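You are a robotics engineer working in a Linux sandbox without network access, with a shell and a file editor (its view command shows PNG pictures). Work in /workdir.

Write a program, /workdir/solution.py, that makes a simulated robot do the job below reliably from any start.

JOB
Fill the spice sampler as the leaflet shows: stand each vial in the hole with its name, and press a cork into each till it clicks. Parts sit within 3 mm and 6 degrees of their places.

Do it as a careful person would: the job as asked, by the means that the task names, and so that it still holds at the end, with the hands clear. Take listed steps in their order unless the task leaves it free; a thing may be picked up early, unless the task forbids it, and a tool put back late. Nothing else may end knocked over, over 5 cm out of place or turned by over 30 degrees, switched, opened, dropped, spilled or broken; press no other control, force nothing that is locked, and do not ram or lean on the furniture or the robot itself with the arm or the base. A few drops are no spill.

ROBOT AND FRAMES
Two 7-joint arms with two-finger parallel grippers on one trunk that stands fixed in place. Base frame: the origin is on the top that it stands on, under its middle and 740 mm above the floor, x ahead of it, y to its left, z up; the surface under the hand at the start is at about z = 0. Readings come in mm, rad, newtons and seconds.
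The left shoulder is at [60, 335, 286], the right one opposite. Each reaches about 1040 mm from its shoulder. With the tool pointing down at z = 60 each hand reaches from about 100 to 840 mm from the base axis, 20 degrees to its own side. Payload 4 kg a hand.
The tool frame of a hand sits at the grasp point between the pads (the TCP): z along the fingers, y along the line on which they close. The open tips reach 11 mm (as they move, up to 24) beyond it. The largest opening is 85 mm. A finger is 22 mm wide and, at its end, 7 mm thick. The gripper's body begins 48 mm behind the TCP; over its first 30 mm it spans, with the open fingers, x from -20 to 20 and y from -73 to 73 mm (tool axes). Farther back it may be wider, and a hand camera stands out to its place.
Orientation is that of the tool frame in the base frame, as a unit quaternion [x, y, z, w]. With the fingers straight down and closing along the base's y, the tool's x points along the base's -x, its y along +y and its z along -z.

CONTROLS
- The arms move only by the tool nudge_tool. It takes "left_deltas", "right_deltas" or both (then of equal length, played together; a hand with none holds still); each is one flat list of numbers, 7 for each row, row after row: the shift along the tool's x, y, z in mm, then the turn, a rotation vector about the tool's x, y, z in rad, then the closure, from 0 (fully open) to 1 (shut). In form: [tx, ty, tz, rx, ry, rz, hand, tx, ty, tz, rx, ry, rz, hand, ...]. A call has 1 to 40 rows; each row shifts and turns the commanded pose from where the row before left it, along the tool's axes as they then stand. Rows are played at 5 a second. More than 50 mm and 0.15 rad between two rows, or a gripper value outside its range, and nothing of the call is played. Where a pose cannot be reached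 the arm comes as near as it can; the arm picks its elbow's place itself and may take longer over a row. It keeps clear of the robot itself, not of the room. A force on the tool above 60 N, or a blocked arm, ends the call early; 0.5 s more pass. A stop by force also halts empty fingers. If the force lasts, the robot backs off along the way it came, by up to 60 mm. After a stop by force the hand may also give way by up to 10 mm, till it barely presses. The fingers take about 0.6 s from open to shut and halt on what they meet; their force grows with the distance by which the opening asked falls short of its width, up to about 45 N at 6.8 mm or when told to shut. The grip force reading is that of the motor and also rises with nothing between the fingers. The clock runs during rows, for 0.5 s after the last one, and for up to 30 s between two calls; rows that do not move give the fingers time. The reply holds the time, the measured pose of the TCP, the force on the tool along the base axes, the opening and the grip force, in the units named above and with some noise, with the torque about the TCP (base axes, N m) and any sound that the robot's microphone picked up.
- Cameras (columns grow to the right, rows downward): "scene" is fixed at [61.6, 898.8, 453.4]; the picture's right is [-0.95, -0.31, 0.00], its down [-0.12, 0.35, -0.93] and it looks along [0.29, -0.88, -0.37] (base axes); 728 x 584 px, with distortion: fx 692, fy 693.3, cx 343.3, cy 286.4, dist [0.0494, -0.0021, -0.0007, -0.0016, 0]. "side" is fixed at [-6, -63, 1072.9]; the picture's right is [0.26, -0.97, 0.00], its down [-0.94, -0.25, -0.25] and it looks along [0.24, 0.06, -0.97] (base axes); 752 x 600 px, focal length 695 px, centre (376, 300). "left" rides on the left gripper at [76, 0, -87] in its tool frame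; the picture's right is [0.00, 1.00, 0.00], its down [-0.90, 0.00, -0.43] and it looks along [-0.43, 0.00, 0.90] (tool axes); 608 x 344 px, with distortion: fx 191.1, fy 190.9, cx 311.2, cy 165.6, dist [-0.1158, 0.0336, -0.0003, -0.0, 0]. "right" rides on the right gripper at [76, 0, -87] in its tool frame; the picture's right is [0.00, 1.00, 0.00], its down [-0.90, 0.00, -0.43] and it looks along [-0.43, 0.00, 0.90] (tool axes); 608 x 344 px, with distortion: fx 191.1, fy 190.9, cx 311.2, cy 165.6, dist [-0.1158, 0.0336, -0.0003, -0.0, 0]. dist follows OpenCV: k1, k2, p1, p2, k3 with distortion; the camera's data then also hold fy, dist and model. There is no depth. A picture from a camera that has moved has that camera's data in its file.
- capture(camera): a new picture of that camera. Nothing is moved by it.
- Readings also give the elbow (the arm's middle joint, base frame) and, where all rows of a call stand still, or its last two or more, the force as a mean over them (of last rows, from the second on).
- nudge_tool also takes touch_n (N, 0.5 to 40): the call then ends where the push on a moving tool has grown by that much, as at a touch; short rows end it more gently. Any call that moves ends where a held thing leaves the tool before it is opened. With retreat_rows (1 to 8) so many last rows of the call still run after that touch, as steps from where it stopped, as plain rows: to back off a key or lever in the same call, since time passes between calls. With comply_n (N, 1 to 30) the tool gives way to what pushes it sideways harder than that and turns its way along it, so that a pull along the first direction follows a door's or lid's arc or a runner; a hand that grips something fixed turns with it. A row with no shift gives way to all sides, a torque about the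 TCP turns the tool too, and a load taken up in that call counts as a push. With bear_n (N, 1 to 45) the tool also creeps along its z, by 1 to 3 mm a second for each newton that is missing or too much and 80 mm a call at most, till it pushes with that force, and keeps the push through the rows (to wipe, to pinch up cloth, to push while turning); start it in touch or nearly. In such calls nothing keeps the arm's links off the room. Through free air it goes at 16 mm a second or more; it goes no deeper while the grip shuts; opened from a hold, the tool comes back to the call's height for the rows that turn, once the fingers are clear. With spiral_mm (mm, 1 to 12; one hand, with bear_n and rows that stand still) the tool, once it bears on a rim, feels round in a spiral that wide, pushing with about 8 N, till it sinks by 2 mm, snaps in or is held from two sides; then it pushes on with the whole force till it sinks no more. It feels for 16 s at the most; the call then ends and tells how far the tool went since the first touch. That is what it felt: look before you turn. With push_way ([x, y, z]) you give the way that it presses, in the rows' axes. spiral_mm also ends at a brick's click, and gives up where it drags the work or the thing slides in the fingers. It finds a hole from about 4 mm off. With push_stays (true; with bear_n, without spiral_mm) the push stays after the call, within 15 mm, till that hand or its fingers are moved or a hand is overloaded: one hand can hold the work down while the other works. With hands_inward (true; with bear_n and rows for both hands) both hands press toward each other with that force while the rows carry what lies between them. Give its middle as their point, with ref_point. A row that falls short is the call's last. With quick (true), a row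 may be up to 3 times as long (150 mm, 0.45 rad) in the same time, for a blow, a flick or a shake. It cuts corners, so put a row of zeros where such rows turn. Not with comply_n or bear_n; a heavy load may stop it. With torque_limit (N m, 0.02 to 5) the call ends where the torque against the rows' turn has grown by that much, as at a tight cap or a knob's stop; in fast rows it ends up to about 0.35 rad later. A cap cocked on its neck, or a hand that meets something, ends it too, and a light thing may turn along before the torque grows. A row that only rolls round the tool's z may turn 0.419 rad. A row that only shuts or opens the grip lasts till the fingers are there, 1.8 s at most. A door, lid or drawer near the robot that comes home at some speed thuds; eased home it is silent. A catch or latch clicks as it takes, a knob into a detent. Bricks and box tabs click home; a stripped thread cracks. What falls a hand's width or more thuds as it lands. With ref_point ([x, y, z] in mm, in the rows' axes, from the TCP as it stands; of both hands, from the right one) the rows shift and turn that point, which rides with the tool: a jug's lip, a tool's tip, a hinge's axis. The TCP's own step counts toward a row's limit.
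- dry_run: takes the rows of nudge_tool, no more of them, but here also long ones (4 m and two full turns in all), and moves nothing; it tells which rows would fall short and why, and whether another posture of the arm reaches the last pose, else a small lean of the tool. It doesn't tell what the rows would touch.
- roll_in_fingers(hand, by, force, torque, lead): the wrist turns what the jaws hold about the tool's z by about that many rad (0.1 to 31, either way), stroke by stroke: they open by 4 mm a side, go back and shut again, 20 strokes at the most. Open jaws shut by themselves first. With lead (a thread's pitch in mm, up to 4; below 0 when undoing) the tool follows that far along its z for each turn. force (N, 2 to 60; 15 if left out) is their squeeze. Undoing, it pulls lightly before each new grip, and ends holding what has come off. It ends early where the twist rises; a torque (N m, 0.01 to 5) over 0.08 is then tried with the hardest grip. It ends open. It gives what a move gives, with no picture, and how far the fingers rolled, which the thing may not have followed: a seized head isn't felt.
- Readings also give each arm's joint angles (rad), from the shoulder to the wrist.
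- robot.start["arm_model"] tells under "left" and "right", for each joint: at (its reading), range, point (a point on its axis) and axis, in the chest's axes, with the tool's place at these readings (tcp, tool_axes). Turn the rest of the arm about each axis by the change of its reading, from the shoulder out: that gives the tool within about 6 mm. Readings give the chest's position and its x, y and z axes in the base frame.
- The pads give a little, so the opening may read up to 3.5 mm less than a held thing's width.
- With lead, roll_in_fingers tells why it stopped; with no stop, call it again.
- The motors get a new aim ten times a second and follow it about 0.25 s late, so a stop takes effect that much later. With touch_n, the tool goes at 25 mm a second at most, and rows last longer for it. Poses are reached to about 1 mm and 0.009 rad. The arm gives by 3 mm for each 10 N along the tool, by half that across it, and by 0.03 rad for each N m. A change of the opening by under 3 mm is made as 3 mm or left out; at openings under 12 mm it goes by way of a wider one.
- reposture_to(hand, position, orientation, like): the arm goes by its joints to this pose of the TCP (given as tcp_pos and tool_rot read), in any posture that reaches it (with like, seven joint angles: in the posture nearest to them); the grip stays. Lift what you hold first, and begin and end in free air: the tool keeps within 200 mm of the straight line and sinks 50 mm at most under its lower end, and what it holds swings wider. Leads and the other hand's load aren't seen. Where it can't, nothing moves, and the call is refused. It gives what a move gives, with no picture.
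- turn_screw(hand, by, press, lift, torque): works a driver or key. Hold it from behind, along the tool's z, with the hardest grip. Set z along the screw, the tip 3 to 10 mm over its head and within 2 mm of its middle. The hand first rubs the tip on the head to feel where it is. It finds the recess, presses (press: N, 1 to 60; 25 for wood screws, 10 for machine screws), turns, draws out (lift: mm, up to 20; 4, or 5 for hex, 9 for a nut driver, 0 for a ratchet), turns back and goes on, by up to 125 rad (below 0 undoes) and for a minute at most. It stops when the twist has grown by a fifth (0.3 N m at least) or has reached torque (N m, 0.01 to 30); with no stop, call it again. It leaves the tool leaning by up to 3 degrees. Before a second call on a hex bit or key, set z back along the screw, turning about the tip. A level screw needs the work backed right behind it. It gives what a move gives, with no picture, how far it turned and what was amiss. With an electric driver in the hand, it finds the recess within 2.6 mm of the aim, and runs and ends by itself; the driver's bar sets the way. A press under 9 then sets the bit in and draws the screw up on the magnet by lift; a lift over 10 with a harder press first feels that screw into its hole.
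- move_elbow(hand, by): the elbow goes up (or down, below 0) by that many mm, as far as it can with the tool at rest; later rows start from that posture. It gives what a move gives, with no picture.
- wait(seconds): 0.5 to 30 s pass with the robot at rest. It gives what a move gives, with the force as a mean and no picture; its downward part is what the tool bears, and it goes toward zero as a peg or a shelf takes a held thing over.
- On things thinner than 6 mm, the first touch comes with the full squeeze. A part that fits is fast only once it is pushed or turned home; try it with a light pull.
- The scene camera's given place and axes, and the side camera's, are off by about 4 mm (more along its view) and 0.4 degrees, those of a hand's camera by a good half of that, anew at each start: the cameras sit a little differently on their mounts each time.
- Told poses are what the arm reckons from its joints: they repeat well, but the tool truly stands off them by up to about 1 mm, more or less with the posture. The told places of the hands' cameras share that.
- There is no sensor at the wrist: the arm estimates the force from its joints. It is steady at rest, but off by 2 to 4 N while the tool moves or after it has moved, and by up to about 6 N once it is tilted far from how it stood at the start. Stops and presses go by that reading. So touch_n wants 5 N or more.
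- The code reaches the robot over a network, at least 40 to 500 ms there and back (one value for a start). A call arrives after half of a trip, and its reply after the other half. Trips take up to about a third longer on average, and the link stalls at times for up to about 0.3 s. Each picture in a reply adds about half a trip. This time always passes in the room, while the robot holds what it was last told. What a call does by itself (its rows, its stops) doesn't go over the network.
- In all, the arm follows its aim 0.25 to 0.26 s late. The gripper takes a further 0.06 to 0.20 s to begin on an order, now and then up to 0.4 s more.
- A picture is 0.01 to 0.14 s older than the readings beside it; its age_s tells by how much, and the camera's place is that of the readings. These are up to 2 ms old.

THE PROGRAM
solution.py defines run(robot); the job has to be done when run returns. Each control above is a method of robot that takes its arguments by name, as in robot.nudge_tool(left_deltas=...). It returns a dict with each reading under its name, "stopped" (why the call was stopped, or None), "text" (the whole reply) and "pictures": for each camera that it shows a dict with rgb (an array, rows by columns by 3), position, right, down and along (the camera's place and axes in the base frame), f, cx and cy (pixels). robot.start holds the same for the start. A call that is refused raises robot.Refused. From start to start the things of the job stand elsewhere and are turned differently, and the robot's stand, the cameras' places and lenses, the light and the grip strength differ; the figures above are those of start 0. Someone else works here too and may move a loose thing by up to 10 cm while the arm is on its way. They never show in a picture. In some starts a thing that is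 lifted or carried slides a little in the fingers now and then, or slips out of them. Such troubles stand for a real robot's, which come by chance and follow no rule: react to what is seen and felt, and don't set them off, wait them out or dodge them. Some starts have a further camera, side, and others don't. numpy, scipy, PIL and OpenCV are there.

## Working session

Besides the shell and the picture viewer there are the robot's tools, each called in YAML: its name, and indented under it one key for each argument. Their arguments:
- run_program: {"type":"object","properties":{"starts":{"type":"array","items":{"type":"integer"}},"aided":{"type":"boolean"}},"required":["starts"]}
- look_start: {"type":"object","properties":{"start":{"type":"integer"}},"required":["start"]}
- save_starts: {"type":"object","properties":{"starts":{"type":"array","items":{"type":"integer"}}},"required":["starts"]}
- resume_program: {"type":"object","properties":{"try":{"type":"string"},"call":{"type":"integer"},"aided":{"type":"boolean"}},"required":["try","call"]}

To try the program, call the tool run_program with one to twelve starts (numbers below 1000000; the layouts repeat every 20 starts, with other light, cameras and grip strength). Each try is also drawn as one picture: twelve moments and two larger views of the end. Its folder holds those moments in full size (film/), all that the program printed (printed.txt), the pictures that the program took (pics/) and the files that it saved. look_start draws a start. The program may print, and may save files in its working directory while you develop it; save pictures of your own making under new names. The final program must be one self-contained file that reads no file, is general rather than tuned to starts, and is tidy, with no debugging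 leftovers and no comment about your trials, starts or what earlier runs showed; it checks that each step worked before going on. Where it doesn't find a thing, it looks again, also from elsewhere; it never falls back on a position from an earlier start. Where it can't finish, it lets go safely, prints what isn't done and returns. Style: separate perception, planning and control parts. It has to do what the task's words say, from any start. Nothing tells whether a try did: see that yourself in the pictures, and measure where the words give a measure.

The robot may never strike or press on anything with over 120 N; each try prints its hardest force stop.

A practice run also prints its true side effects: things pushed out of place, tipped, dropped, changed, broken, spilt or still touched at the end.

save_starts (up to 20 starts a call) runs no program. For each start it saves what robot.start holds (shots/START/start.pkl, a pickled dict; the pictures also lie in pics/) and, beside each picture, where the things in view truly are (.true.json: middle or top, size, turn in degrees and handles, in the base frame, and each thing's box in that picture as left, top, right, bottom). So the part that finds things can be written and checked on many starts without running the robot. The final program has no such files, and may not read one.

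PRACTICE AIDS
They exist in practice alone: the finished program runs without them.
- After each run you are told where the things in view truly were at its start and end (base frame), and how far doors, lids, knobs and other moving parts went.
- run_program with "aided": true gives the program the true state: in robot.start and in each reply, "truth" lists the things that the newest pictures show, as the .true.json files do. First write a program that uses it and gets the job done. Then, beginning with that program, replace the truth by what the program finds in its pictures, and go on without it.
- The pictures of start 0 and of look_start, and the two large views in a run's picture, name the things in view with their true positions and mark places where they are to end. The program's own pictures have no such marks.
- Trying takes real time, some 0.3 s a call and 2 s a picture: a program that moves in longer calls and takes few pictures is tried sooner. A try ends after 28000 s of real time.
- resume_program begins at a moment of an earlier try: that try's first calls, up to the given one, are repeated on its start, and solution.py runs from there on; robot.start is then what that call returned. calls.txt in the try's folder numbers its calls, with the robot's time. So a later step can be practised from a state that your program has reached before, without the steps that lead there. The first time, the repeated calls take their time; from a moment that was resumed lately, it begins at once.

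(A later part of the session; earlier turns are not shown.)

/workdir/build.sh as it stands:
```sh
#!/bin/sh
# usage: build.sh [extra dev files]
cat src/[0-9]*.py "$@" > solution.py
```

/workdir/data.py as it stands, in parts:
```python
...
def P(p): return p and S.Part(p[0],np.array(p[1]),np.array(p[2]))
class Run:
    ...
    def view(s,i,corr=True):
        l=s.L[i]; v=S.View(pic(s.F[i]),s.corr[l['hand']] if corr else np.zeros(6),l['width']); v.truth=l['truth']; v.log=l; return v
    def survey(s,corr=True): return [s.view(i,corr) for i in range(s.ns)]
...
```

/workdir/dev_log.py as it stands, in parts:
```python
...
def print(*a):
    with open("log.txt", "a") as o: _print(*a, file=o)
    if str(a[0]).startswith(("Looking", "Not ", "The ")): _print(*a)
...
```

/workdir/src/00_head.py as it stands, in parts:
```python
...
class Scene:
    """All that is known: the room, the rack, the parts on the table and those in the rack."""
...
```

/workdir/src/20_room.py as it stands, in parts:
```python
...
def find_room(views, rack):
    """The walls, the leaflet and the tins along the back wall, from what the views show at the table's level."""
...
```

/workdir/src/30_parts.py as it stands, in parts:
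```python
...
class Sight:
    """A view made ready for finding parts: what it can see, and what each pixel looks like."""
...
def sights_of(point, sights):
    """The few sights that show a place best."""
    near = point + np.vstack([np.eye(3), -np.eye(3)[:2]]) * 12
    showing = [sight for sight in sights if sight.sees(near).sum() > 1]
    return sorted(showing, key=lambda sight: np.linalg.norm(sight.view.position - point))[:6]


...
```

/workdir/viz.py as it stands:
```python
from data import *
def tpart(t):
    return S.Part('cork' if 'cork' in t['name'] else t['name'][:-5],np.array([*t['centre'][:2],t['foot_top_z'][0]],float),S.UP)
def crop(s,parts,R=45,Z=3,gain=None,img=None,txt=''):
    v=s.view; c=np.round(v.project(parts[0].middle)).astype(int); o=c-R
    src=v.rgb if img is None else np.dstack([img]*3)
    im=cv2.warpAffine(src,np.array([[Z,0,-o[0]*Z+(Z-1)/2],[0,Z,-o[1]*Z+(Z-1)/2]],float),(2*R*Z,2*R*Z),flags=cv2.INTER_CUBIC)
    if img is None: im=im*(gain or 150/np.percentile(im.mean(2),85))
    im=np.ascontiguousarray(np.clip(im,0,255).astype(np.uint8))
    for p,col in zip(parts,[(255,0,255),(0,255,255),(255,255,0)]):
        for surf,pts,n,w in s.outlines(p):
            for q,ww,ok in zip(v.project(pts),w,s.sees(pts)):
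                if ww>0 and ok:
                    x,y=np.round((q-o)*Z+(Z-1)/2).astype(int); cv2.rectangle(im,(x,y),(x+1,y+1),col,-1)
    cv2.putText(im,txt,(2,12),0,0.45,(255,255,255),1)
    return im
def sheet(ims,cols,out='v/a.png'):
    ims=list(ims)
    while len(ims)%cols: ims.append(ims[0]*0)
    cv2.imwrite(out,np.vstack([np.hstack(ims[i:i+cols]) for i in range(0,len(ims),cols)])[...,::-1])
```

run_program:
  starts: [21,29,31,32,33,34,35,36]
  aided: true

```text
start 21: the program ran to its end; ended at 282 s after 204 calls; force stops 0; side effects: none; picture: runs/011_start21/film.png
truly, at the start (base frame, mm): fennel vial middle [240.0, 301.0, 44.0], turned -82.0 degrees; cardamom vial middle [350.0, 297.0, 44.0], turned 125.0 degrees; cacao vial middle [408.0, 466.0, 44.0], turned -96.0 degrees; hibiscus vial middle [136.0, 308.0, 44.0], turned 102.0 degrees; cinnamon vial middle [235.0, 634.0, 44.0], turned -7.0 degrees; chilli vial middle [166.0, 585.0, 44.0], turned 18.0 degrees; pea flower vial middle [427.0, 332.0, 44.0], turned 93.0 degrees; vial cork middle [196.0, 176.0, 13.0], turned 28.0 degrees; vial cork middle [134.0, 172.0, 13.0], turned -60.0 degrees; vial cork middle [423.0, -109.0, 13.0], turned -76.0 degrees; vial cork middle [340.0, -12.0, 13.0], turned 77.0 degrees; vial cork middle [337.0, 115.0, 13.0], turned -32.0 degrees; vial cork middle [167.0, -146.0, 13.0], turned 145.0 degrees; vial cork middle [381.0, -258.0, 13.0], turned -179.0 degrees; leaflet middle [588.0, 110.0, 133.0], turned -90.0 degrees; crank grip middle [237.0, 860.0, 17.0], turned -90.0 degrees
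truly, at the end (base frame, mm): fennel vial middle [278.0, 497.0, 15.0], turned 136.0 degrees; cardamom vial middle [350.0, 297.0, 44.0], turned 125.0 degrees; cacao vial middle [408.0, 466.0, 44.0], turned -96.0 degrees; hibiscus vial middle [136.0, 308.0, 44.0], turned 102.0 degrees; cinnamon vial middle [235.0, 634.0, 44.0], turned -7.0 degrees; chilli vial middle [166.0, 585.0, 44.0], turned 18.0 degrees; pea flower vial middle [427.0, 332.0, 44.0], turned 93.0 degrees; vial cork middle [196.0, 176.0, 13.0], turned 28.0 degrees; vial cork middle [134.0, 172.0, 13.0], turned -60.0 degrees; vial cork middle [423.0, -109.0, 13.0], turned -76.0 degrees; vial cork middle [340.0, -12.0, 13.0], turned 77.0 degrees; vial cork middle [337.0, 115.0, 13.0], turned -32.0 degrees; vial cork middle [167.0, -146.0, 13.0], turned 145.0 degrees; vial cork middle [381.0, -258.0, 13.0], turned -179.0 degrees; chamomile canister middle [627.0, -420.0, 72.0], turned -78.0 degrees; lemongrass canister middle [632.0, -310.0, 72.0], turned -95.0 degrees
Looking again: DROP fennel.
Not finished, since a step failed again and again. Left to do: vials not in their holes: fennel, cardamom, cacao, hibiscus, cinnamon, chilli, pea flower; corks not clicked: 7.

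start 29: the program ran to its end; ended at 758 s after 525 calls; force stops 0; side effects: none; picture: runs/011_start29/film.png
truly, at the start (base frame, mm): fennel vial middle [491.0, 387.0, 44.0], turned -174.0 degrees; cardamom vial middle [275.0, 317.0, 44.0], turned 107.0 degrees; cacao vial middle [257.0, 94.0, 44.0], turned 28.0 degrees; hibiscus vial middle [219.0, 35.0, 44.0], turned -158.0 degrees; cinnamon vial middle [210.0, 354.0, 44.0], turned -101.0 degrees; chilli vial middle [271.0, 172.0, 44.0], turned -77.0 degrees; pea flower vial middle [562.0, 287.0, 44.0], turned 111.0 degrees; vial cork middle [402.0, -80.0, 13.0], turned 102.0 degrees; vial cork middle [240.0, -84.0, 13.0], turned 3.0 degrees; vial cork middle [175.0, -306.0, 13.0], turned 14.0 degrees; vial cork middle [418.0, -403.0, 13.0], turned -91.0 degrees; vial cork middle [392.0, 170.0, 13.0], turned 8.0 degrees; vial cork middle [438.0, -460.0, 13.0], turned -106.0 degrees; vial cork middle [412.0, -280.0, 13.0], turned -132.0 degrees; leaflet middle [617.0, -3.0, 133.0], turned -94.0 degrees; lemongrass canister middle [682.0, -460.0, 72.0], turned -95.0 degrees
truly, at the end (base frame, mm): fennel vial middle [335.0, 103.0, 52.0], turned -173.0 degrees; cardamom vial middle [335.0, 56.0, 52.0], turned -169.0 degrees; cacao vial middle [334.0, 8.0, 52.0], turned -2.0 degrees; hibiscus vial middle [336.0, -40.0, 52.0], turned -158.0 degrees; cinnamon vial middle [259.0, 424.0, 15.0], turned -40.0 degrees; chilli vial middle [271.0, 172.0, 44.0], turned -77.0 degrees; pea flower vial middle [562.0, 287.0, 44.0], turned 111.0 degrees; vial cork middle [402.0, -80.0, 13.0], turned 102.0 degrees; vial cork middle [240.0, -84.0, 13.0], turned 3.0 degrees; vial cork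 middle [175.0, -306.0, 13.0], turned 14.0 degrees; vial cork middle [418.0, -403.0, 13.0], turned -91.0 degrees; vial cork middle [392.0, 170.0, 13.0], turned 8.0 degrees; vial cork middle [438.0, -460.0, 13.0], turned -106.0 degrees; vial cork middle [412.0, -280.0, 13.0], turned -132.0 degrees; lemongrass canister middle [682.0, -460.0, 72.0], turned -95.0 degrees; chamomile canister middle [677.0, -570.0, 72.0], turned -78.0 degrees
Looking again: DROP cardamom.
Looking again: the fingers did not get hold of the cardamom.
Looking again: the cardamom is not where it was.
Looking again: DROP cinnamon.
Not finished, since a step failed again and again. Left to do: vials not in their holes: cinnamon, chilli, pea flower; corks not clicked: 7.

start 31: the program ran to its end; ended at 1250 s after 802 calls; force stops 0; side effects: none; picture: runs/011_start31/film.png
truly, at the start (base frame, mm): fennel vial middle [221.0, 431.0, 44.0], turned 112.0 degrees; cardamom vial middle [388.0, -174.0, 44.0], turned -65.0 degrees; cacao vial middle [383.0, 530.0, 44.0], turned 127.0 degrees; hibiscus vial middle [139.0, 247.0, 44.0], turned -40.0 degrees; cinnamon vial middle [198.0, 309.0, 44.0], turned -99.0 degrees; chilli vial middle [446.0, 385.0, 44.0], turned -37.0 degrees; pea flower vial middle [483.0, 133.0, 44.0], turned -95.0 degrees; vial cork middle [463.0, -206.0, 13.0], turned 12.0 degrees; vial cork middle [173.0, -183.0, 13.0], turned 62.0 degrees; vial cork middle [553.0, -219.0, 13.0], turned 79.0 degrees; vial cork middle [441.0, 35.0, 13.0], turned -149.0 degrees; vial cork middle [413.0, -309.0, 13.0], turned -167.0 degrees; vial cork middle [383.0, 69.0, 13.0], turned -163.0 degrees; vial cork middle [268.0, -193.0, 13.0], turned -170.0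 degrees; leaflet middle [630.0, 67.0, 133.0], turned -90.0 degrees
truly, at the end (base frame, mm): fennel vial middle [335.0, 204.0, 52.0], turned 112.0 degrees; cardamom vial middle [335.0, 156.0, 52.0], turned -65.0 degrees; cacao vial middle [335.0, 109.0, 52.0], turned 82.0 degrees; hibiscus vial middle [335.0, 60.0, 52.0], turned -13.0 degrees; cinnamon vial middle [335.0, 11.0, 52.0], turned -99.0 degrees; chilli vial middle [502.0, 272.0, 15.0], turned 26.0 degrees; pea flower vial middle [483.0, 133.0, 44.0], turned -95.0 degrees; vial cork middle [463.0, -206.0, 13.0], turned 12.0 degrees; vial cork middle [173.0, -183.0, 13.0], turned 62.0 degrees; vial cork middle [553.0, -219.0, 13.0], turned 79.0 degrees; vial cork middle [441.0, 35.0, 13.0], turned -149.0 degrees; vial cork middle [413.0, -309.0, 13.0], turned -167.0 degrees; vial cork middle [383.0, 69.0, 13.0], turned -163.0 degrees; vial cork middle [268.0, -193.0, 13.0], turned -170.0 degrees; chamomile canister middle [677.0, -470.0, 72.0], turned -78.0 degrees; lemongrass canister middle [682.0, -360.0, 72.0], turned -95.0 degrees
Looking again: DROP hibiscus.
Looking again: the part slipped out of the fingers.
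Looking again: DROP chilli.
Looking again: there is no way to take the chilli.
Looking again: there is no way to take the chilli.
Looking again: there is no way to take the chilli.
Looking again: there is no way to take the chilli.
Looking again: there is no way to take the chilli.
Looking again: there is no way to take the chilli.
Looking again: there is no way to take the chilli.
Looking again: there is no way to take the chilli.
Looking again: there is no way to take the chilli.
Looking again: there is no way to take the chilli.
Not finished, since a step failed again and again. Left to do: vials not in their holes: chilli, pea flower; corks not clicked: 7.

start 32: the program ran to its end; ended at 1562 s after 1127 calls; force stops 0; side effects: none; picture: runs/011_start32/film.png
truly, at the start (base frame, mm): fennel vial middle [500.0, 37.0, 44.0], turned 30.0 degrees; cardamom vial middle [323.0, 183.0, 44.0], turned 65.0 degrees; cacao vial middle [234.0, 284.0, 44.0], turned 14.0 degrees; hibiscus vial middle [441.0, -89.0, 44.0], turned -18.0 degrees; cinnamon vial middle [478.0, 106.0, 44.0], turned -166.0 degrees; chilli vial middle [380.0, -10.0, 44.0], turned 23.0 degrees; pea flower vial middle [436.0, 7.0, 44.0], turned 152.0 degrees; vial cork middle [406.0, -151.0, 13.0], turned -179.0 degrees; vial cork middle [489.0, -517.0, 13.0], turned 17.0 degrees; vial cork middle [230.0, -318.0, 13.0], turned 130.0 degrees; vial cork middle [335.0, -493.0, 13.0], turned -130.0 degrees; vial cork middle [481.0, -192.0, 13.0], turned 4.0 degrees; vial cork middle [393.0, -240.0, 13.0], turned -126.0 degrees; vial cork middle [406.0, -416.0, 13.0], turned 132.0 degrees; leaflet middle [638.0, -90.0, 133.0], turned -90.0 degrees; lemongrass canister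 middle [682.0, -510.0, 72.0], turned -95.0 degrees
truly, at the end (base frame, mm): fennel vial middle [335.0, 55.0, 52.0], turned 31.0 degrees; cardamom vial middle [335.0, 7.0, 52.0], turned 65.0 degrees; cacao vial middle [335.0, -41.0, 52.0], turned -41.0 degrees; hibiscus vial middle [335.0, -90.0, 52.0], turned -18.0 degrees; cinnamon vial middle [336.0, -138.0, 52.0], turned -166.0 degrees; chilli vial middle [336.0, -186.0, 52.0], turned 83.0 degrees; pea flower vial middle [335.0, -234.0, 52.0], turned 143.0 degrees; vial cork middle [335.0, 55.0, 97.0], turned 177.0 degrees; vial cork middle [336.0, -186.0, 97.0], turned 10.0 degrees; vial cork middle [335.0, -90.0, 97.0], turned 131.0 degrees; vial cork middle [335.0, -234.0, 97.0], turned 110.0 degrees; vial cork middle [335.0, -41.0, 97.0], turned 9.0 degrees; vial cork middle [335.0, 7.0, 97.0], turned -80.0 degrees; vial cork middle [336.0, -138.0, 97.0], turned 132.0 degrees; lemongrass canister middle [682.0, -510.0, 72.0], turned -95.0 degrees; chamomile canister middle [677.0, -620.0, 72.0], turned -78.0 degrees
Looking again: DROP cacao.
Looking again: DROP pea flower.
Looking again: the cork is not where it was.
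Looking again: DROP cork.
Looking again: the part slipped out of the fingers.
Looking again: DROP cork.
Looking again: the part slipped out of the fingers.
Looking again: DROP cork.
Looking again: the right hand did not get through.
The sampler is filled and corked.

start 33: the program ran to its end; ended at 810 s after 625 calls; force stops 0; side effects: none; picture: runs/011_start33/film.png
truly, at the start (base frame, mm): fennel vial middle [110.0, 119.0, 44.0], turned -68.0 degrees; cardamom vial middle [413.0, 233.0, 44.0], turned 37.0 degrees; cacao vial middle [377.0, 485.0, 44.0], turned 179.0 degrees; hibiscus vial middle [352.0, 248.0, 44.0], turned 65.0 degrees; cinnamon vial middle [137.0, 30.0, 44.0], turned 166.0 degrees; chilli vial middle [207.0, 395.0, 44.0], turned 83.0 degrees; pea flower vial middle [232.0, 252.0, 44.0], turned 127.0 degrees; vial cork middle [140.0, -58.0, 13.0], turned -176.0 degrees; vial cork middle [360.0, -288.0, 13.0], turned -17.0 degrees; vial cork middle [414.0, -379.0, 13.0], turned -121.0 degrees; vial cork middle [237.0, -344.0, 13.0], turned -120.0 degrees; vial cork middle [386.0, -102.0, 13.0], turned -48.0 degrees; vial cork middle [443.0, 20.0, 13.0], turned -168.0 degrees; vial cork middle [211.0, 123.0, 13.0], turned 97.0 degrees; leaflet middle [592.0, 57.0, 133.0], turned -89.0 degrees; lemongrass canister middle [632.0, -360.0, 72.0], turned -95.0 degrees
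truly, at the end (base frame, mm): fennel vial middle [284.0, 204.0, 52.0], turned -80.0 degrees; cardamom vial middle [475.0, 271.0, 15.0], turned -60.0 degrees; cacao vial middle [377.0, 485.0, 44.0], turned 179.0 degrees; hibiscus vial middle [352.0, 248.0, 44.0], turned 65.0 degrees; cinnamon vial middle [137.0, 30.0, 44.0], turned 166.0 degrees; chilli vial middle [207.0, 395.0, 44.0], turned 83.0 degrees; pea flower vial middle [232.0, 252.0, 44.0], turned 127.0 degrees; vial cork middle [140.0, -58.0, 13.0], turned -176.0 degrees; vial cork middle [360.0, -288.0, 13.0], turned -17.0 degrees; vial cork middle [414.0, -379.0, 13.0], turned -121.0 degrees; vial cork middle [237.0, -344.0, 13.0], turned -120.0 degrees; vial cork middle [386.0, -102.0, 13.0], turned -48.0 degrees; vial cork middle [443.0, 20.0, 13.0], turned -168.0 degrees; vial cork middle [211.0, 123.0, 13.0], turned 97.0 degrees; chamomile canister middle [627.0, -470.0, 72.0], turned -78.0 degrees; lemongrass canister middle [632.0, -360.0, 72.0], turned -95.0 degrees
Looking again: the part slipped out of the fingers.
Looking again: the part slipped out of the fingers.
Looking again: there is no way to take the cardamom.
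Looking again: there is no way to take the cardamom.
Looking again: there is no way to take the cardamom.
Looking again: there is no way to take the cardamom.
Looking again: there is no way to take the cardamom.
Looking again: there is no way to take the cardamom.
Looking again: there is no way to take the cardamom.
Looking again: there is no way to take the cardamom.
Looking again: there is no way to take the cardamom.
Looking again: there is no way to take the cardamom.
Looking again: there is no way to take the cardamom.
Not finished, since a step failed again and again. Left to do: vials not in their holes: cardamom, cacao, hibiscus, cinnamon, chilli, pea flower; corks not clicked: 7.

start 34: the program ran to its end; ended at 3414 s after 2617 calls; force stops 0; side effects: none; picture: runs/011_start34/film.png
truly, at the start (base frame, mm): fennel vial middle [165.0, 11.0, 44.0], turned -151.0 degrees; cardamom vial middle [157.0, 85.0, 44.0], turned -46.0 degrees; cacao vial middle [334.0, 265.0, 44.0], turned -61.0 degrees; hibiscus vial middle [162.0, 273.0, 44.0], turned -103.0 degrees; cinnamon vial middle [253.0, 201.0, 44.0], turned -48.0 degrees; chilli vial middle [259.0, 434.0, 44.0], turned 57.0 degrees; pea flower vial middle [449.0, 245.0, 44.0], turned -156.0 degrees; vial cork middle [440.0, -454.0, 13.0], turned 94.0 degrees; vial cork middle [153.0, -91.0, 13.0], turned 21.0 degrees; vial cork middle [311.0, 60.0, 13.0], turned -93.0 degrees; vial cork middle [339.0, -384.0, 13.0], turned 177.0 degrees; vial cork middle [299.0, -129.0, 13.0], turned -53.0 degrees; vial cork middle [374.0, -522.0, 13.0], turned 148.0 degrees; vial cork middle [206.0, -390.0, 13.0], turned -132.0 degrees; leaflet middle [522.0, -30.0, 133.0], turned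 -92.0 degrees; lemongrass canister middle [582.0, -460.0, 72.0], turned -95.0 degrees
truly, at the end (base frame, mm): fennel vial middle [234.0, 104.0, 52.0], turned -152.0 degrees; cardamom vial middle [235.0, 55.0, 52.0], turned -46.0 degrees; cacao vial middle [235.0, 8.0, 52.0], turned -66.0 degrees; hibiscus vial middle [235.0, -40.0, 52.0], turned -81.0 degrees; cinnamon vial middle [235.0, -87.0, 52.0], turned -47.0 degrees; chilli vial middle [235.0, -136.0, 52.0], turned -15.0 degrees; pea flower vial middle [235.0, -183.0, 52.0], turned -154.0 degrees; vial cork middle [235.0, -87.0, 97.0], turned -164.0 degrees; vial cork middle [234.0, 104.0, 97.0], turned -24.0 degrees; vial cork middle [235.0, 8.0, 97.0], turned -93.0 degrees; vial cork middle [235.0, -40.0, 97.0], turned 177.0 degrees; vial cork middle [235.0, 55.0, 97.0], turned -78.0 degrees; vial cork middle [235.0, -136.0, 97.0], turned 145.0 degrees; vial cork middle [209.0, -396.0, 13.0], turned -125.0 degrees; lemongrass canister middle [582.0, -460.0, 72.0], turned -95.0 degrees; chamomile canister middle [577.0, -570.0, 72.0], turned -78.0 degrees
Looking again: DROP hibiscus.
Looking again: DROP chilli.
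Looking again: DROP cork.
Looking again: the part slipped out of the fingers.
Looking again: DROP cork.
Looking again: the cork is not to be seen.
Looking again: the cork is not to be seen.
Looking again: the cork is not to be seen.
Looking again: the cork is not to be seen.
Looking again: the cork is not to be seen.
Looking again: the cork is not to be seen.
Looking again: the cork is not to be seen.
Looking again: the cork is not to be seen.
Looking again: the cork is not to be seen.
Looking again: the cork is not to be seen.
Looking again: the cork is not to be seen.
Looking again: the cork is not to be seen.
Not finished, since a step failed again and again. Left to do: vials not in their holes: none; corks not clicked: 1.

start 35: the program ran to its end; ended at 1551 s after 1101 calls; force stops 0; side effects: none; picture: runs/011_start35/film.png
truly, at the start (base frame, mm): fennel vial middle [263.0, 206.0, 44.0], turned 97.0 degrees; cardamom vial middle [312.0, -101.0, 44.0], turned 23.0 degrees; cacao vial middle [374.0, 155.0, 44.0], turned 28.0 degrees; hibiscus vial middle [152.0, 10.0, 44.0], turned 121.0 degrees; cinnamon vial middle [283.0, -6.0, 44.0], turned 16.0 degrees; chilli vial middle [235.0, 354.0, 44.0], turned 83.0 degrees; pea flower vial middle [378.0, 323.0, 44.0], turned -25.0 degrees; vial cork middle [138.0, -232.0, 13.0], turned -113.0 degrees; vial cork middle [250.0, -430.0, 13.0], turned 62.0 degrees; vial cork middle [311.0, -231.0, 13.0], turned 122.0 degrees; vial cork middle [194.0, -369.0, 13.0], turned 176.0 degrees; vial cork middle [340.0, -466.0, 13.0], turned -91.0 degrees; vial cork middle [318.0, -564.0, 13.0], turned 143.0 degrees; vial cork middle [319.0, -332.0, 13.0], turned -123.0 degrees; lemongrass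 canister middle [582.0, -510.0, 72.0], turned -95.0 degrees; leaflet middle [505.0, -132.0, 133.0], turned -86.0 degrees
truly, at the end (base frame, mm): fennel vial middle [235.0, 55.0, 52.0], turned 97.0 degrees; cardamom vial middle [235.0, 5.0, 52.0], turned 78.0 degrees; cacao vial middle [234.0, -42.0, 52.0], turned 28.0 degrees; hibiscus vial middle [88.0, -22.0, 15.0], turned 117.0 degrees; cinnamon vial middle [288.0, 56.0, 15.0], turned -8.0 degrees; chilli vial middle [235.0, 354.0, 44.0], turned 83.0 degrees; pea flower vial middle [378.0, 323.0, 44.0], turned -25.0 degrees; vial cork middle [138.0, -232.0, 13.0], turned -113.0 degrees; vial cork middle [250.0, -430.0, 13.0], turned 62.0 degrees; vial cork middle [311.0, -231.0, 13.0], turned 122.0 degrees; vial cork middle [194.0, -369.0, 13.0], turned 176.0 degrees; vial cork middle [340.0, -466.0, 13.0], turned -91.0 degrees; vial cork middle [318.0, -564.0, 13.0], turned 143.0 degrees; vial cork middle [319.0, -332.0, 13.0], turned -123.0 degrees; lemongrass canister middle [582.0, -510.0, 72.0], turned -95.0 degrees; chamomile canister middle [577.0, -620.0, 72.0], turned -78.0 degrees
Looking again: DROP cardamom.
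Looking again: the part slipped out of the fingers.
Looking again: the part slipped out of the fingers.
Looking again: the part slipped out of the fingers.
Looking again: there is no way to take the hibiscus.
Looking again: there is no way to take the hibiscus.
Looking again: there is no way to take the hibiscus.
Looking again: there is no way to take the hibiscus.
Looking again: there is no way to take the hibiscus.
Looking again: there is no way to take the hibiscus.
Looking again: there is no way to take the hibiscus.
Looking again: there is no way to take the hibiscus.
Looking again: there is no way to take the hibiscus.
Looking again: there is no way to take the hibiscus.
Looking again: there is no way to take the hibiscus.
Not finished, since a step failed again and again. Left to do: vials not in their holes: hibiscus, cinnamon, chilli, pea flower; corks not clicked: 7.

start 36: the program ran to its end; ended at 390 s after 248 calls; force stops 0; side effects: none; picture: runs/011_start36/film.png
truly, at the start (base frame, mm): fennel vial middle [351.0, 327.0, 44.0], turned -25.0 degrees; cardamom vial middle [234.0, 381.0, 44.0], turned 19.0 degrees; cacao vial middle [118.0, 251.0, 44.0], turned 114.0 degrees; hibiscus vial middle [205.0, 322.0, 44.0], turned -154.0 degrees; cinnamon vial middle [374.0, 394.0, 44.0], turned 84.0 degrees; chilli vial middle [213.0, 221.0, 44.0], turned -116.0 degrees; pea flower vial middle [191.0, 159.0, 44.0], turned 101.0 degrees; vial cork middle [345.0, -382.0, 13.0], turned 161.0 degrees; vial cork middle [216.0, -376.0, 13.0], turned -93.0 degrees; vial cork middle [216.0, -497.0, 13.0], turned -9.0 degrees; vial cork middle [397.0, -140.0, 13.0], turned 55.0 degrees; vial cork middle [357.0, -69.0, 13.0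], turned -170.0 degrees; vial cork middle [306.0, -201.0, 13.0], turned 162.0 degrees; vial cork middle [134.0, -240.0, 13.0], turned 13.0 degrees; leaflet middle [542.0, -2.0, 133.0], turned -90.0 degrees; lemongrass canister middle [582.0, -460.0, 72.0], turned -95.0 degrees
truly, at the end (base frame, mm): fennel vial middle [234.0, 104.0, 52.0], turned -25.0 degrees; cardamom vial middle [313.0, 362.0, 15.0], turned 74.0 degrees; cacao vial middle [118.0, 251.0, 44.0], turned 114.0 degrees; hibiscus vial middle [205.0, 322.0, 44.0], turned -154.0 degrees; cinnamon vial middle [437.0, 452.0, 15.0], turned 134.0 degrees; chilli vial middle [213.0, 221.0, 44.0], turned -116.0 degrees; pea flower vial middle [191.0, 159.0, 44.0], turned 101.0 degrees; vial cork middle [345.0, -382.0, 13.0], turned 161.0 degrees; vial cork middle [216.0, -376.0, 13.0], turned -93.0 degrees; vial cork middle [216.0, -497.0, 13.0], turned -9.0 degrees; vial cork middle [397.0, -140.0, 13.0], turned 55.0 degrees; vial cork middle [357.0, -69.0, 13.0], turned -170.0 degrees; vial cork middle [306.0, -201.0, 13.0], turned 162.0 degrees; vial cork middle [134.0, -240.0, 13.0], turned 13.0 degrees; lemongrass canister middle [582.0, -460.0, 72.0], turned -95.0 degrees; chamomile canister middle [577.0, -570.0, 72.0], turned -78.0 degrees
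Looking again: DROP cardamom.
Looking again: DROP cinnamon.
Not finished, since a step failed again and again. Left to do: vials not in their holes: cardamom, cacao, hibiscus, cinnamon, chilli, pea flower; corks not clicked: 7.
```

```bash
cd /workdir && cat > lg.sh <<'EOF'
# usage: lg.sh run [from-pattern] [lines]
sed -n "/${2:-RACK}/,\$p" $1/log.txt | grep -E "^(PICK|REFIT|Looking|Not fin|The sam|Trace)|thud|press<lower|reach|blocked|left the|Error|shut<pick|lower_onto" | sed -E 's/ q \[.*//; s/array//; s/: the force on the tool.*//; s/  +/ /g; s/ F\[[^]]*\]//' | cut -c1-190 | head -${3:-30}
EOF
sh lg.sh runs/011_start21 DROP 14; echo; sh lg.sh runs/011_start36 DROP 14
```

```text
Looking again: DROP fennel.
REFIT n29 fennel 3 from [231.5 447.8 15. ] [-0.06, 1.0, 0.0] to (([231.8, 447.8, 15. ]), [-0.04, 1.0, 0.0], 0.47)
REFIT n32 cacao 3 from [230. 659.5 44. ] [0.0, 0.0, 1.0] to (([234.5, 630.5, 44. ]), [0.0, 0.0, 1.0], 0.21)
REFIT n35 cacao 3 from [407. 465.2 44. ] [0.0, 0.0, 1.0] to (([407.2, 465.2, 44. ]), [0.0, 0.0, 1.0], 0.42)
PICK fennel [233.7 403.8 15. ] [-0.04, 1.0, 0.0] left grip [272.6 -15. ] release [225. -15.] to [248.9 468.9 15. ]
REFIT n36 fennel 1 from [231.8 447.8 15. ] [-0.04, 1.0, 0.0] to (([231.8, 448. , 15. ]), [-0.04, 1.0, 0.0], 0.38)
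REFIT n37 fennel 1 from [231.8 448. 15. ] [-0.04, 1.0, 0.0] to (([232. , 448.8, 15. ]), [-0.03, 1.0, 0.0], 0.41)
 t=188 n38 l shut<pick [228.9 475.4 30. ] w30.0 
 t=198 n38 l feel_to<lower_onto_table [297.4 517.3 45.7] w30.0 load [247.7 467.5 31.2] 
 t=200 n38 l feel_to<lower_onto_table [296.9 517.5 29.8] w30.0 load [247.2 467.7 15.3] stopped in row 10 (left hand)
REFIT n40 fennel 3 from [280. 500. 15.] [0.71, 0.71, 0.0] to (([277.5, 496.8, 15. ]), [0.7, 0.71, 0.0], 0.42)
PICK fennel [246.6 465.4 15. ] [0.7, 0.71, 0.0] left grip [225.4 -45. ] release [285. 45.] to [280. 500. 0.]
REFIT n41 fennel 1 from [277.5 496.8 15. ] [0.7, 0.71, 0.0] to (([279. , 497.5, 15. ]), [0.7, 0.71, 0.0], 0.38)
REFIT n42 fennel 1 from [279. 497.5 15. ] [0.7, 0.71, 0.0] to (([272.5, 500.5, 15. ]), [0.84, 0.54, 0.0], 0.13)

Looking again: DROP cardamom.
REFIT n33 cardamom 3 from [312. 363.2 15. ] [0.96, -0.29, 0.0] to (([311.5, 362.8, 15. ]), [0.96, -0.27, 0.0], 0.39)
PICK cinnamon [373.2 396. 0. ] [0.0, 0.0, 1.0] left grip [195. 0.] release [195. 0.] to [430. 440. 0.]
REFIT n34 cinnamon 1 from [373.2 396. 44. ] [0.0, 0.0, 1.0] to (([371.8, 393.5, 44. ]), [0.0, 0.0, 1.0], 0.25)
REFIT n35 cinnamon 1 from [371.8 393.5 44. ] [0.0, 0.0, 1.0] to (([372.8, 394.8, 44. ]), [0.0, 0.0, 1.0], 0.34)
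 t=216 n36 l shut<pick [370.9 393.1 81.7] w30.0 head pan, tilt: [-0.044, 1.201]
 t=222 n36 l open_to<_pick_drop [371. 393.4 184.3] w60.8 head pan, tilt: [-0.044, 1.201]|heard: thud
Looking again: DROP cinnamon.
REFIT n48 cardamom 3 from [312. 363. 15.] [0.96, -0.28, 0.0] to (([311.5, 362.5, 15. ]), [0.96, -0.28, 0.0], 0.4)
REFIT n51 cinnamon 3 from [435. 452.8 15. ] [0.71, 0.7, 0.0] to (([435.5, 453. , 15. ]), [0.72, 0.69, 0.0], 0.4)
PICK cardamom [269.3 374.9 15. ] [0.96, -0.28, 0.0] left grip [163.7 -45. ] release [105. 45.] to [340. 320. 0.]
REFIT n52 cardamom 1 from [311.5 362.5 15. ] [0.96, -0.28, 0.0] to (([312.5, 363.5, 15. ]), [0.97, -0.24, 0.0], 0.29)
REFIT n53 cardamom 1 from [312.5 363.5 15. ] [0.97, -0.24, 0.0] to (([308.5, 372.2, 15. ]), [0.83, -0.55, 0.0], 0.18)
PICK cardamom [271.8 396.5 15. ] [0.83, -0.55, 0.0] left grip [146.5 -45. ] release [105. 45.] to [340. 320. 0.]
```

```bash
cd /workdir && sh lg.sh runs/011_start29 DROP 22; echo; sh lg.sh runs/011_start31 DROP 40 | grep -v "1 from"| head -22
```

```text
Looking again: DROP cardamom.
REFIT n33 cardamom 3 from [336.5 247.5 15. ] [0.69, -0.72, 0.0] to (([336.2, 247. , 15. ]), [0.67, -0.74, 0.0], 0.48)
PICK cardamom [306.8 279.7 15. ] [0.67, -0.74, 0.0] left grip [132. -45.] release [105. 45.] to [370. 290. 0.]
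REFIT n34 cardamom 1 from [336.2 247. 15. ] [0.67, -0.74, 0.0] to (([337.2, 246.5, 15. ]), [0.67, -0.74, 0.0], 0.36)
REFIT n35 cardamom 1 from [337.2 246.5 15. ] [0.67, -0.74, 0.0] to (([354.8, 225.2, 44. ]), [-0.0, -0.0, -1.0], 0.16)
PICK cardamom [354.8 225.2 88. ] [-0.0, -0.0, -1.0] right grip [-225. -45.] release [-135. 45.] to [338.9 258.9 15. ]
REFIT n36 cardamom 1 from [354.8 225.2 44. ] [-0.0, -0.0, -1.0] to (([340.2, 247.5, 44. ]), [0.0, 0.0, 1.0], 0.13)
PICK cardamom [340.2 247.5 0. ] [0.0, 0.0, 1.0] left grip [120. 0.] release [120. 0.] to [334.5 57.4 8. ]
REFIT n37 cardamom 1 from [340.2 247.5 44. ] [0.0, 0.0, 1.0] to (([334., 249., 44.]), [0.0, 0.0, 1.0], 0.14)
PICK cardamom [334. 249. 0.] [0.0, 0.0, 1.0] left grip [165. 0.] release [120. 0.] to [334.5 57.4 8. ]
REFIT n38 cardamom 1 from [334. 249. 44.] [0.0, 0.0, 1.0] to (([336.8, 252. , 44. ]), [0.0, 0.0, 1.0], 0.15)
REFIT n39 cardamom 1 from [336.8 252. 44. ] [0.0, 0.0, 1.0] to (([337.2, 253. , 44. ]), [0.0, 0.0, 1.0], 0.15)
 t=225 n40 l shut<pick [336.7 252.9 79.8] w0.0 
Looking again: the fingers did not get hold of the cardamom.
REFIT n52 cardamom 3 from [336.5 247.5 15. ] [0.68, -0.73, 0.0] to (([336.5, 247.2, 15. ]), [0.67, -0.74, 0.0], 0.48)
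REFIT n55 cacao 3 from [256.2 95.5 44. ] [0.0, 0.0, 1.0] to (([256.2, 95.8, 44. ]), [0.0, 0.0, 1.0], 0.4)
PICK cardamom [307.1 280. 15. ] [0.67, -0.74, 0.0] left grip [132. -45.] release [105. 45.] to [370. 290. 0.]
REFIT n56 cardamom 1 from [336.5 247.2 15. ] [0.67, -0.74, 0.0] to (([337.2, 246. , 15. ]), [0.65, -0.76, 0.0], 0.37)
REFIT n57 cardamom 1 from [337.2 246. 15. ] [0.65, -0.76, 0.0] to None
Looking again: the cardamom is not where it was.
REFIT n70 cardamom 3 from [336.5 247.2 15. ] [0.68, -0.73, 0.0] to (([336.2, 246.8, 15. ]), [0.66, -0.75, 0.0], 0.48)
REFIT n73 cacao 3 from [256. 95.8 44. ] [0.0, 0.0, 1.0] to (([256. , 95.5, 44. ]), [0.0, 0.0, 1.0], 0.41)

Looking again: DROP hibiscus.
REFIT n39 hibiscus 3 from [187.2 177.2 15. ] [0.56, -0.83, 0.0] to (([187.5, 176.8, 15. ]), [0.56, -0.83, 0.0], 0.4)
PICK hibiscus [162.7 213.1 15. ] [0.56, -0.83, 0.0] right grip [-55.7 45. ] release [-15. -45.] to [190. 80. 0.]
 t=305 n42 r shut<pick [204.6 149.9 29.6] w30.0 
 t=318 n42 r feel_to<lower_onto_table [177.2 87.6 90. ] w30.0 load [189.9 80.1 13.2] 
 t=321 n42 r feel_to<lower_onto_table [177.4 87.8 76.9] w30.0 load [190.1 80.3 0.1] stopped in row 10 (right hand)
REFIT n44 hibiscus 3 from [190. 80. 44.] [0.0, 0.0, 1.0] to (([191.2, 80.5, 44. ]), [0.0, 0.0, 1.0], 0.46)
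PICK hibiscus [191.2 80.5 0. ] [0.0, 0.0, 1.0] left grip [105. 0.] release [105. 0.] to [335.6 59.8 8. ]
 t=354 n47 l shut<pick [190.1 82.9 81.4] w29.6 
REFIT n50 fennel 3 from [335.7 203.8 52. ] [0.0, 0.0, 1.0] to (([335.7, 203.6, 52. ]), [0.0, 0.0, 1.0], 0.29)
REFIT n53 cardamom 3 from [335.7 155.8 52. ] [0.0, 0.0, 1.0] to (([337.4, 156.1, 52. ]), [0.0, 0.0, 1.0], 0.12)
REFIT n56 cacao 3 from [335.6 107.8 52. ] [0.0, 0.0, 1.0] to (([336.6, 107.8, 52. ]), [0.0, 0.0, 1.0], 0.2)
REFIT n59 hibiscus 3 from [335.6 59.8 52. ] [0.0, 0.0, 1.0] to (([336.9, 59.8, 52. ]), [0.0, 0.0, 1.0], 0.28)
REFIT n62 cinnamon 3 from [335.6 11.8 52. ] [0.0, 0.0, 1.0] to None
REFIT n65 chilli 3 from [335.6 -36.2 52. ] [0.0, 0.0, 1.0] to None
REFIT n68 pea flower 3 from [335.6 -84.2 52. ] [0.0, 0.0, 1.0] to None
PICK cinnamon [198.2 309.5 0. ] [0.0, 0.0, 1.0] right grip [-105. 15.] release [-105. 15.] to [335.6 11.8 8. ]
 t=501 n71 r shut<pick [195.3 306.4 81.3] w30.0 
PICK chilli [447.8 385. 0. ] [0.0, 0.0, 1.0] left grip [135. 0.] release [120. 0.] to [335.6 -36.2 8. ]
 t=536 n74 l shut<pick [448.8 384.1 82.6] w29.6 
 t=537 n74 l go<rise [449.3 384.1 170.4] w0.0 load [448. 386.3 88.2] stopped in row 4 (left hand): the held thing left the tool; the commanded pose is now the 
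Looking again: the part slipped out of the fingers.
```

```bash
cd /workdir && grep -h -B1 "^PROBE" runs/011_*/log.txt | paste - - - 2>/dev/null | head -0; python - <<'EOF'
import glob,re
res={}
for f in glob.glob('/workdir/runs/011_*/log.txt'):
    L=open(f).read().split('\n')
    for a,b in zip(L,L[1:]):
        if b.startswith('PROBE'):
            w=b.split(); m=re.search(r'from \[(.*?)\].*array\(\[(.*?)\]\), \[(.*?)\], ([-0-9.]+)\)',a)
            import numpy as np
            res.setdefault(('cork' if w[1]=='cork' else 'vial',w[-2]),[]).append((w[1][:4],w[-1][0],m and m.group(4),m and round(float(np.linalg.norm(np.fromstring(m.group(1),sep=' ')-np.fromstring(m.group(2),sep=','))))))
for k,v in res.items(): print(k,' '.join('%s:%s:%s:%s'%e for e in v))
EOF
```

```text
('vial', 'True') fenn:T:0.34:1 card:F:0.13:3 caca:F:0.18:1 hibi:T:0.37:1 fenn:T:0.27:0 card:F:None:None caca:F:0.16:0 hibi:T:0.34:1 fenn:T:0.29:0 card:F:0.12:2 caca:F:0.2:1 hibi:T:0.28:1 fenn:T:0.34:1 card:F:0.17:2 caca:T:0.26:2 hibi:T:0.35:2
('vial', 'False') cinn:F:None:None chil:F:None:None pea:F:None:None cinn:F:None:None chil:F:None:None pea:F:None:None cinn:F:None:None chil:F:None:None pea:F:None:None cinn:F:None:None chil:F:None:None pea:F:None:None
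('cork', 'True') cork:T:0.51:1 cork:T:0.41:1 cork:T:0.36:1 cork:T:0.41:1 cork:T:0.34:0 cork:T:0.33:1
('cork', 'False') cork:F:None:None cork:F:None:None cork:F:None:None cork:F:None:None cork:F:None:None cork:F:None:None cork:F:None:None cork:F:None:None
```

```bash
cd /workdir && grep -E "^(FOUND|LOOSE|Looking|REFIT.* [23] from|PICK cork)" runs/011_start34/log.txt | sed -n '/DROP cork/,$p' | sed -E 's/ q \[.*//; s/array//; s/  +/ /g' | cut -c1-220 | sed -n '14,32p'; grep -E "^ROOM" runs/011_start34/log.txt | sed 's/np.float64//g'
```

```text
PICK cork [ 205.8 -390. 0. ] [0.0, 0.0, 1.0] left grip [90. 15.] release [75. 15.] to [235.1 -39.9 83. ]
Looking again: the part slipped out of the fingers.
FOUND [('cork', [339, -384, 12], 1.0, 0.67), ('cork', [209, -396, 12], 1.0, 0.62), ('cork', [374, -522, 12], 1.0, 0.57), ('cork', [439, -454, 12], 1.0, 0.56)]
REFIT n177 cork 3 from [235.1 -39.9 95.5] [0.0, 0.0, 1.0] to None
REFIT n180 cork 3 from [235.1 -87.9 95.5] [0.0, 0.0, 1.0] to None
REFIT n183 cork 3 from [ 235.1 -135.9 95.5] [0.0, 0.0, 1.0] to None
REFIT n186 cork 3 from [ 235.1 -183.9 95.5] [0.0, 0.0, 1.0] to None
LOOSE [('cork', [339, -384, 12], 1.0, 0.67), ('cork', [374, -522, 12], 1.0, 0.57), ('cork', [439, -454, 12], 1.0, 0.56)]
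FOUND [('cork', [339, -384, 12], 1.0, 0.68), ('cork', [208, -396, 12], 1.0, 0.68), ('cork', [439, -454, 12], 1.0, 0.62), ('cork', [374, -522, 12], 1.0, 0.6)]
REFIT n199 cork 3 from [235.1 -39.9 95.5] [0.0, 0.0, 1.0] to None
REFIT n202 cork 3 from [235.1 -87.9 95.5] [0.0, 0.0, 1.0] to None
REFIT n205 cork 3 from [ 235.1 -135.9 95.5] [0.0, 0.0, 1.0] to None
REFIT n208 cork 3 from [ 235.1 -183.9 95.5] [0.0, 0.0, 1.0] to None
LOOSE [('cork', [339, -384, 12], 1.0, 0.68), ('cork', [439, -454, 12], 1.0, 0.62), ('cork', [374, -522, 12], 1.0, 0.6)]
FOUND [('cork', [339, -384, 12], 1.0, 0.69), ('cork', [209, -396, 12], 1.0, 0.67), ('cork', [439, -454, 12], 1.0, 0.63), ('cork', [374, -522, 12], 1.0, 0.62)]
REFIT n220 cork 3 from [235.1 -39.9 95.5] [0.0, 0.0, 1.0] to None
REFIT n223 cork 3 from [235.1 -87.9 95.5] [0.0, 0.0, 1.0] to None
REFIT n226 cork 3 from [ 235.1 -135.9 95.5] [0.0, 0.0, 1.0] to None
REFIT n229 cork 3 from [ 235.1 -183.9 95.5] [0.0, 0.0, 1.0] to None
ROOM Room(right_wall=(-648.0), back_wall=(648.0), left_edge=(564.0), leaflet=Leaflet(x=(428.0), y=(-24.0), yaw=(-0.017453292519943295)), boxes=((array([ 536., -648.,    0.]), array([ 648., -412.,  150.])),)) 
```

```bash
cd /workdir && sh build.sh && cat > t_stuck.py <<'EOF'
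from viz import *
ims=[]
for d,n in (('31','chilli'),('33','cardamom'),('35','hibiscus')):
    r=Run('runs/011_start'+d); l=r.L[-1]; p=[P(p) for p in l['loose'] if p[0]==n][0]; print(p,p.middle)
    sc=S.Scene(S.find_room(r.survey(),r.rack),r.rack); print(sc.room.leaflet)
    ss=[S.Sight(r.view(i),sc) for i in range(len(r.L)-15,len(r.L))]
    ims+=[crop(s,[p],R=100,Z=2,txt=d) for s in S.sights_of(p.middle,ss)[:3]]
v=[r for r in range(1)]
r=Run('runs/011_start29'); sc=S.Scene(S.find_room(r.survey(),r.rack),r.rack)
for i in (34,35,57): ims.append(crop(S.Sight(r.view(i),sc),[P(r.L[i]['part'])],R=100,Z=2,txt='29 n%d'%i))
sheet(ims,4)
EOF
python t_stuck.py | sed 's/np.float64//g'
```

```text
Part(name='chilli', foot=array([485.17, 310.9 ,  15.  ]), axis=array([ 0.43, -0.9 ,  0.  ]), score=1.0) [504.25 271.25  15.  ]
Leaflet(x=(540.0), y=(68.0), yaw=(0.0))
Part(name='cardamom', foot=array([435.89, 249.75,  15.  ]), axis=array([0.87, 0.5 , 0.  ]), score=1.0) [474.   271.75  15.  ]
Leaflet(x=(500.0), y=(56.0), yaw=(0.0))
Part(name='hibiscus', foot=array([127.81,  -1.24,  15.  ]), axis=array([-0.89, -0.46,  0.  ]), score=1.0) [ 88.75 -21.5   15.  ]
Leaflet(x=(412.0), y=(-132.0), yaw=(0.06981317007977318))
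```

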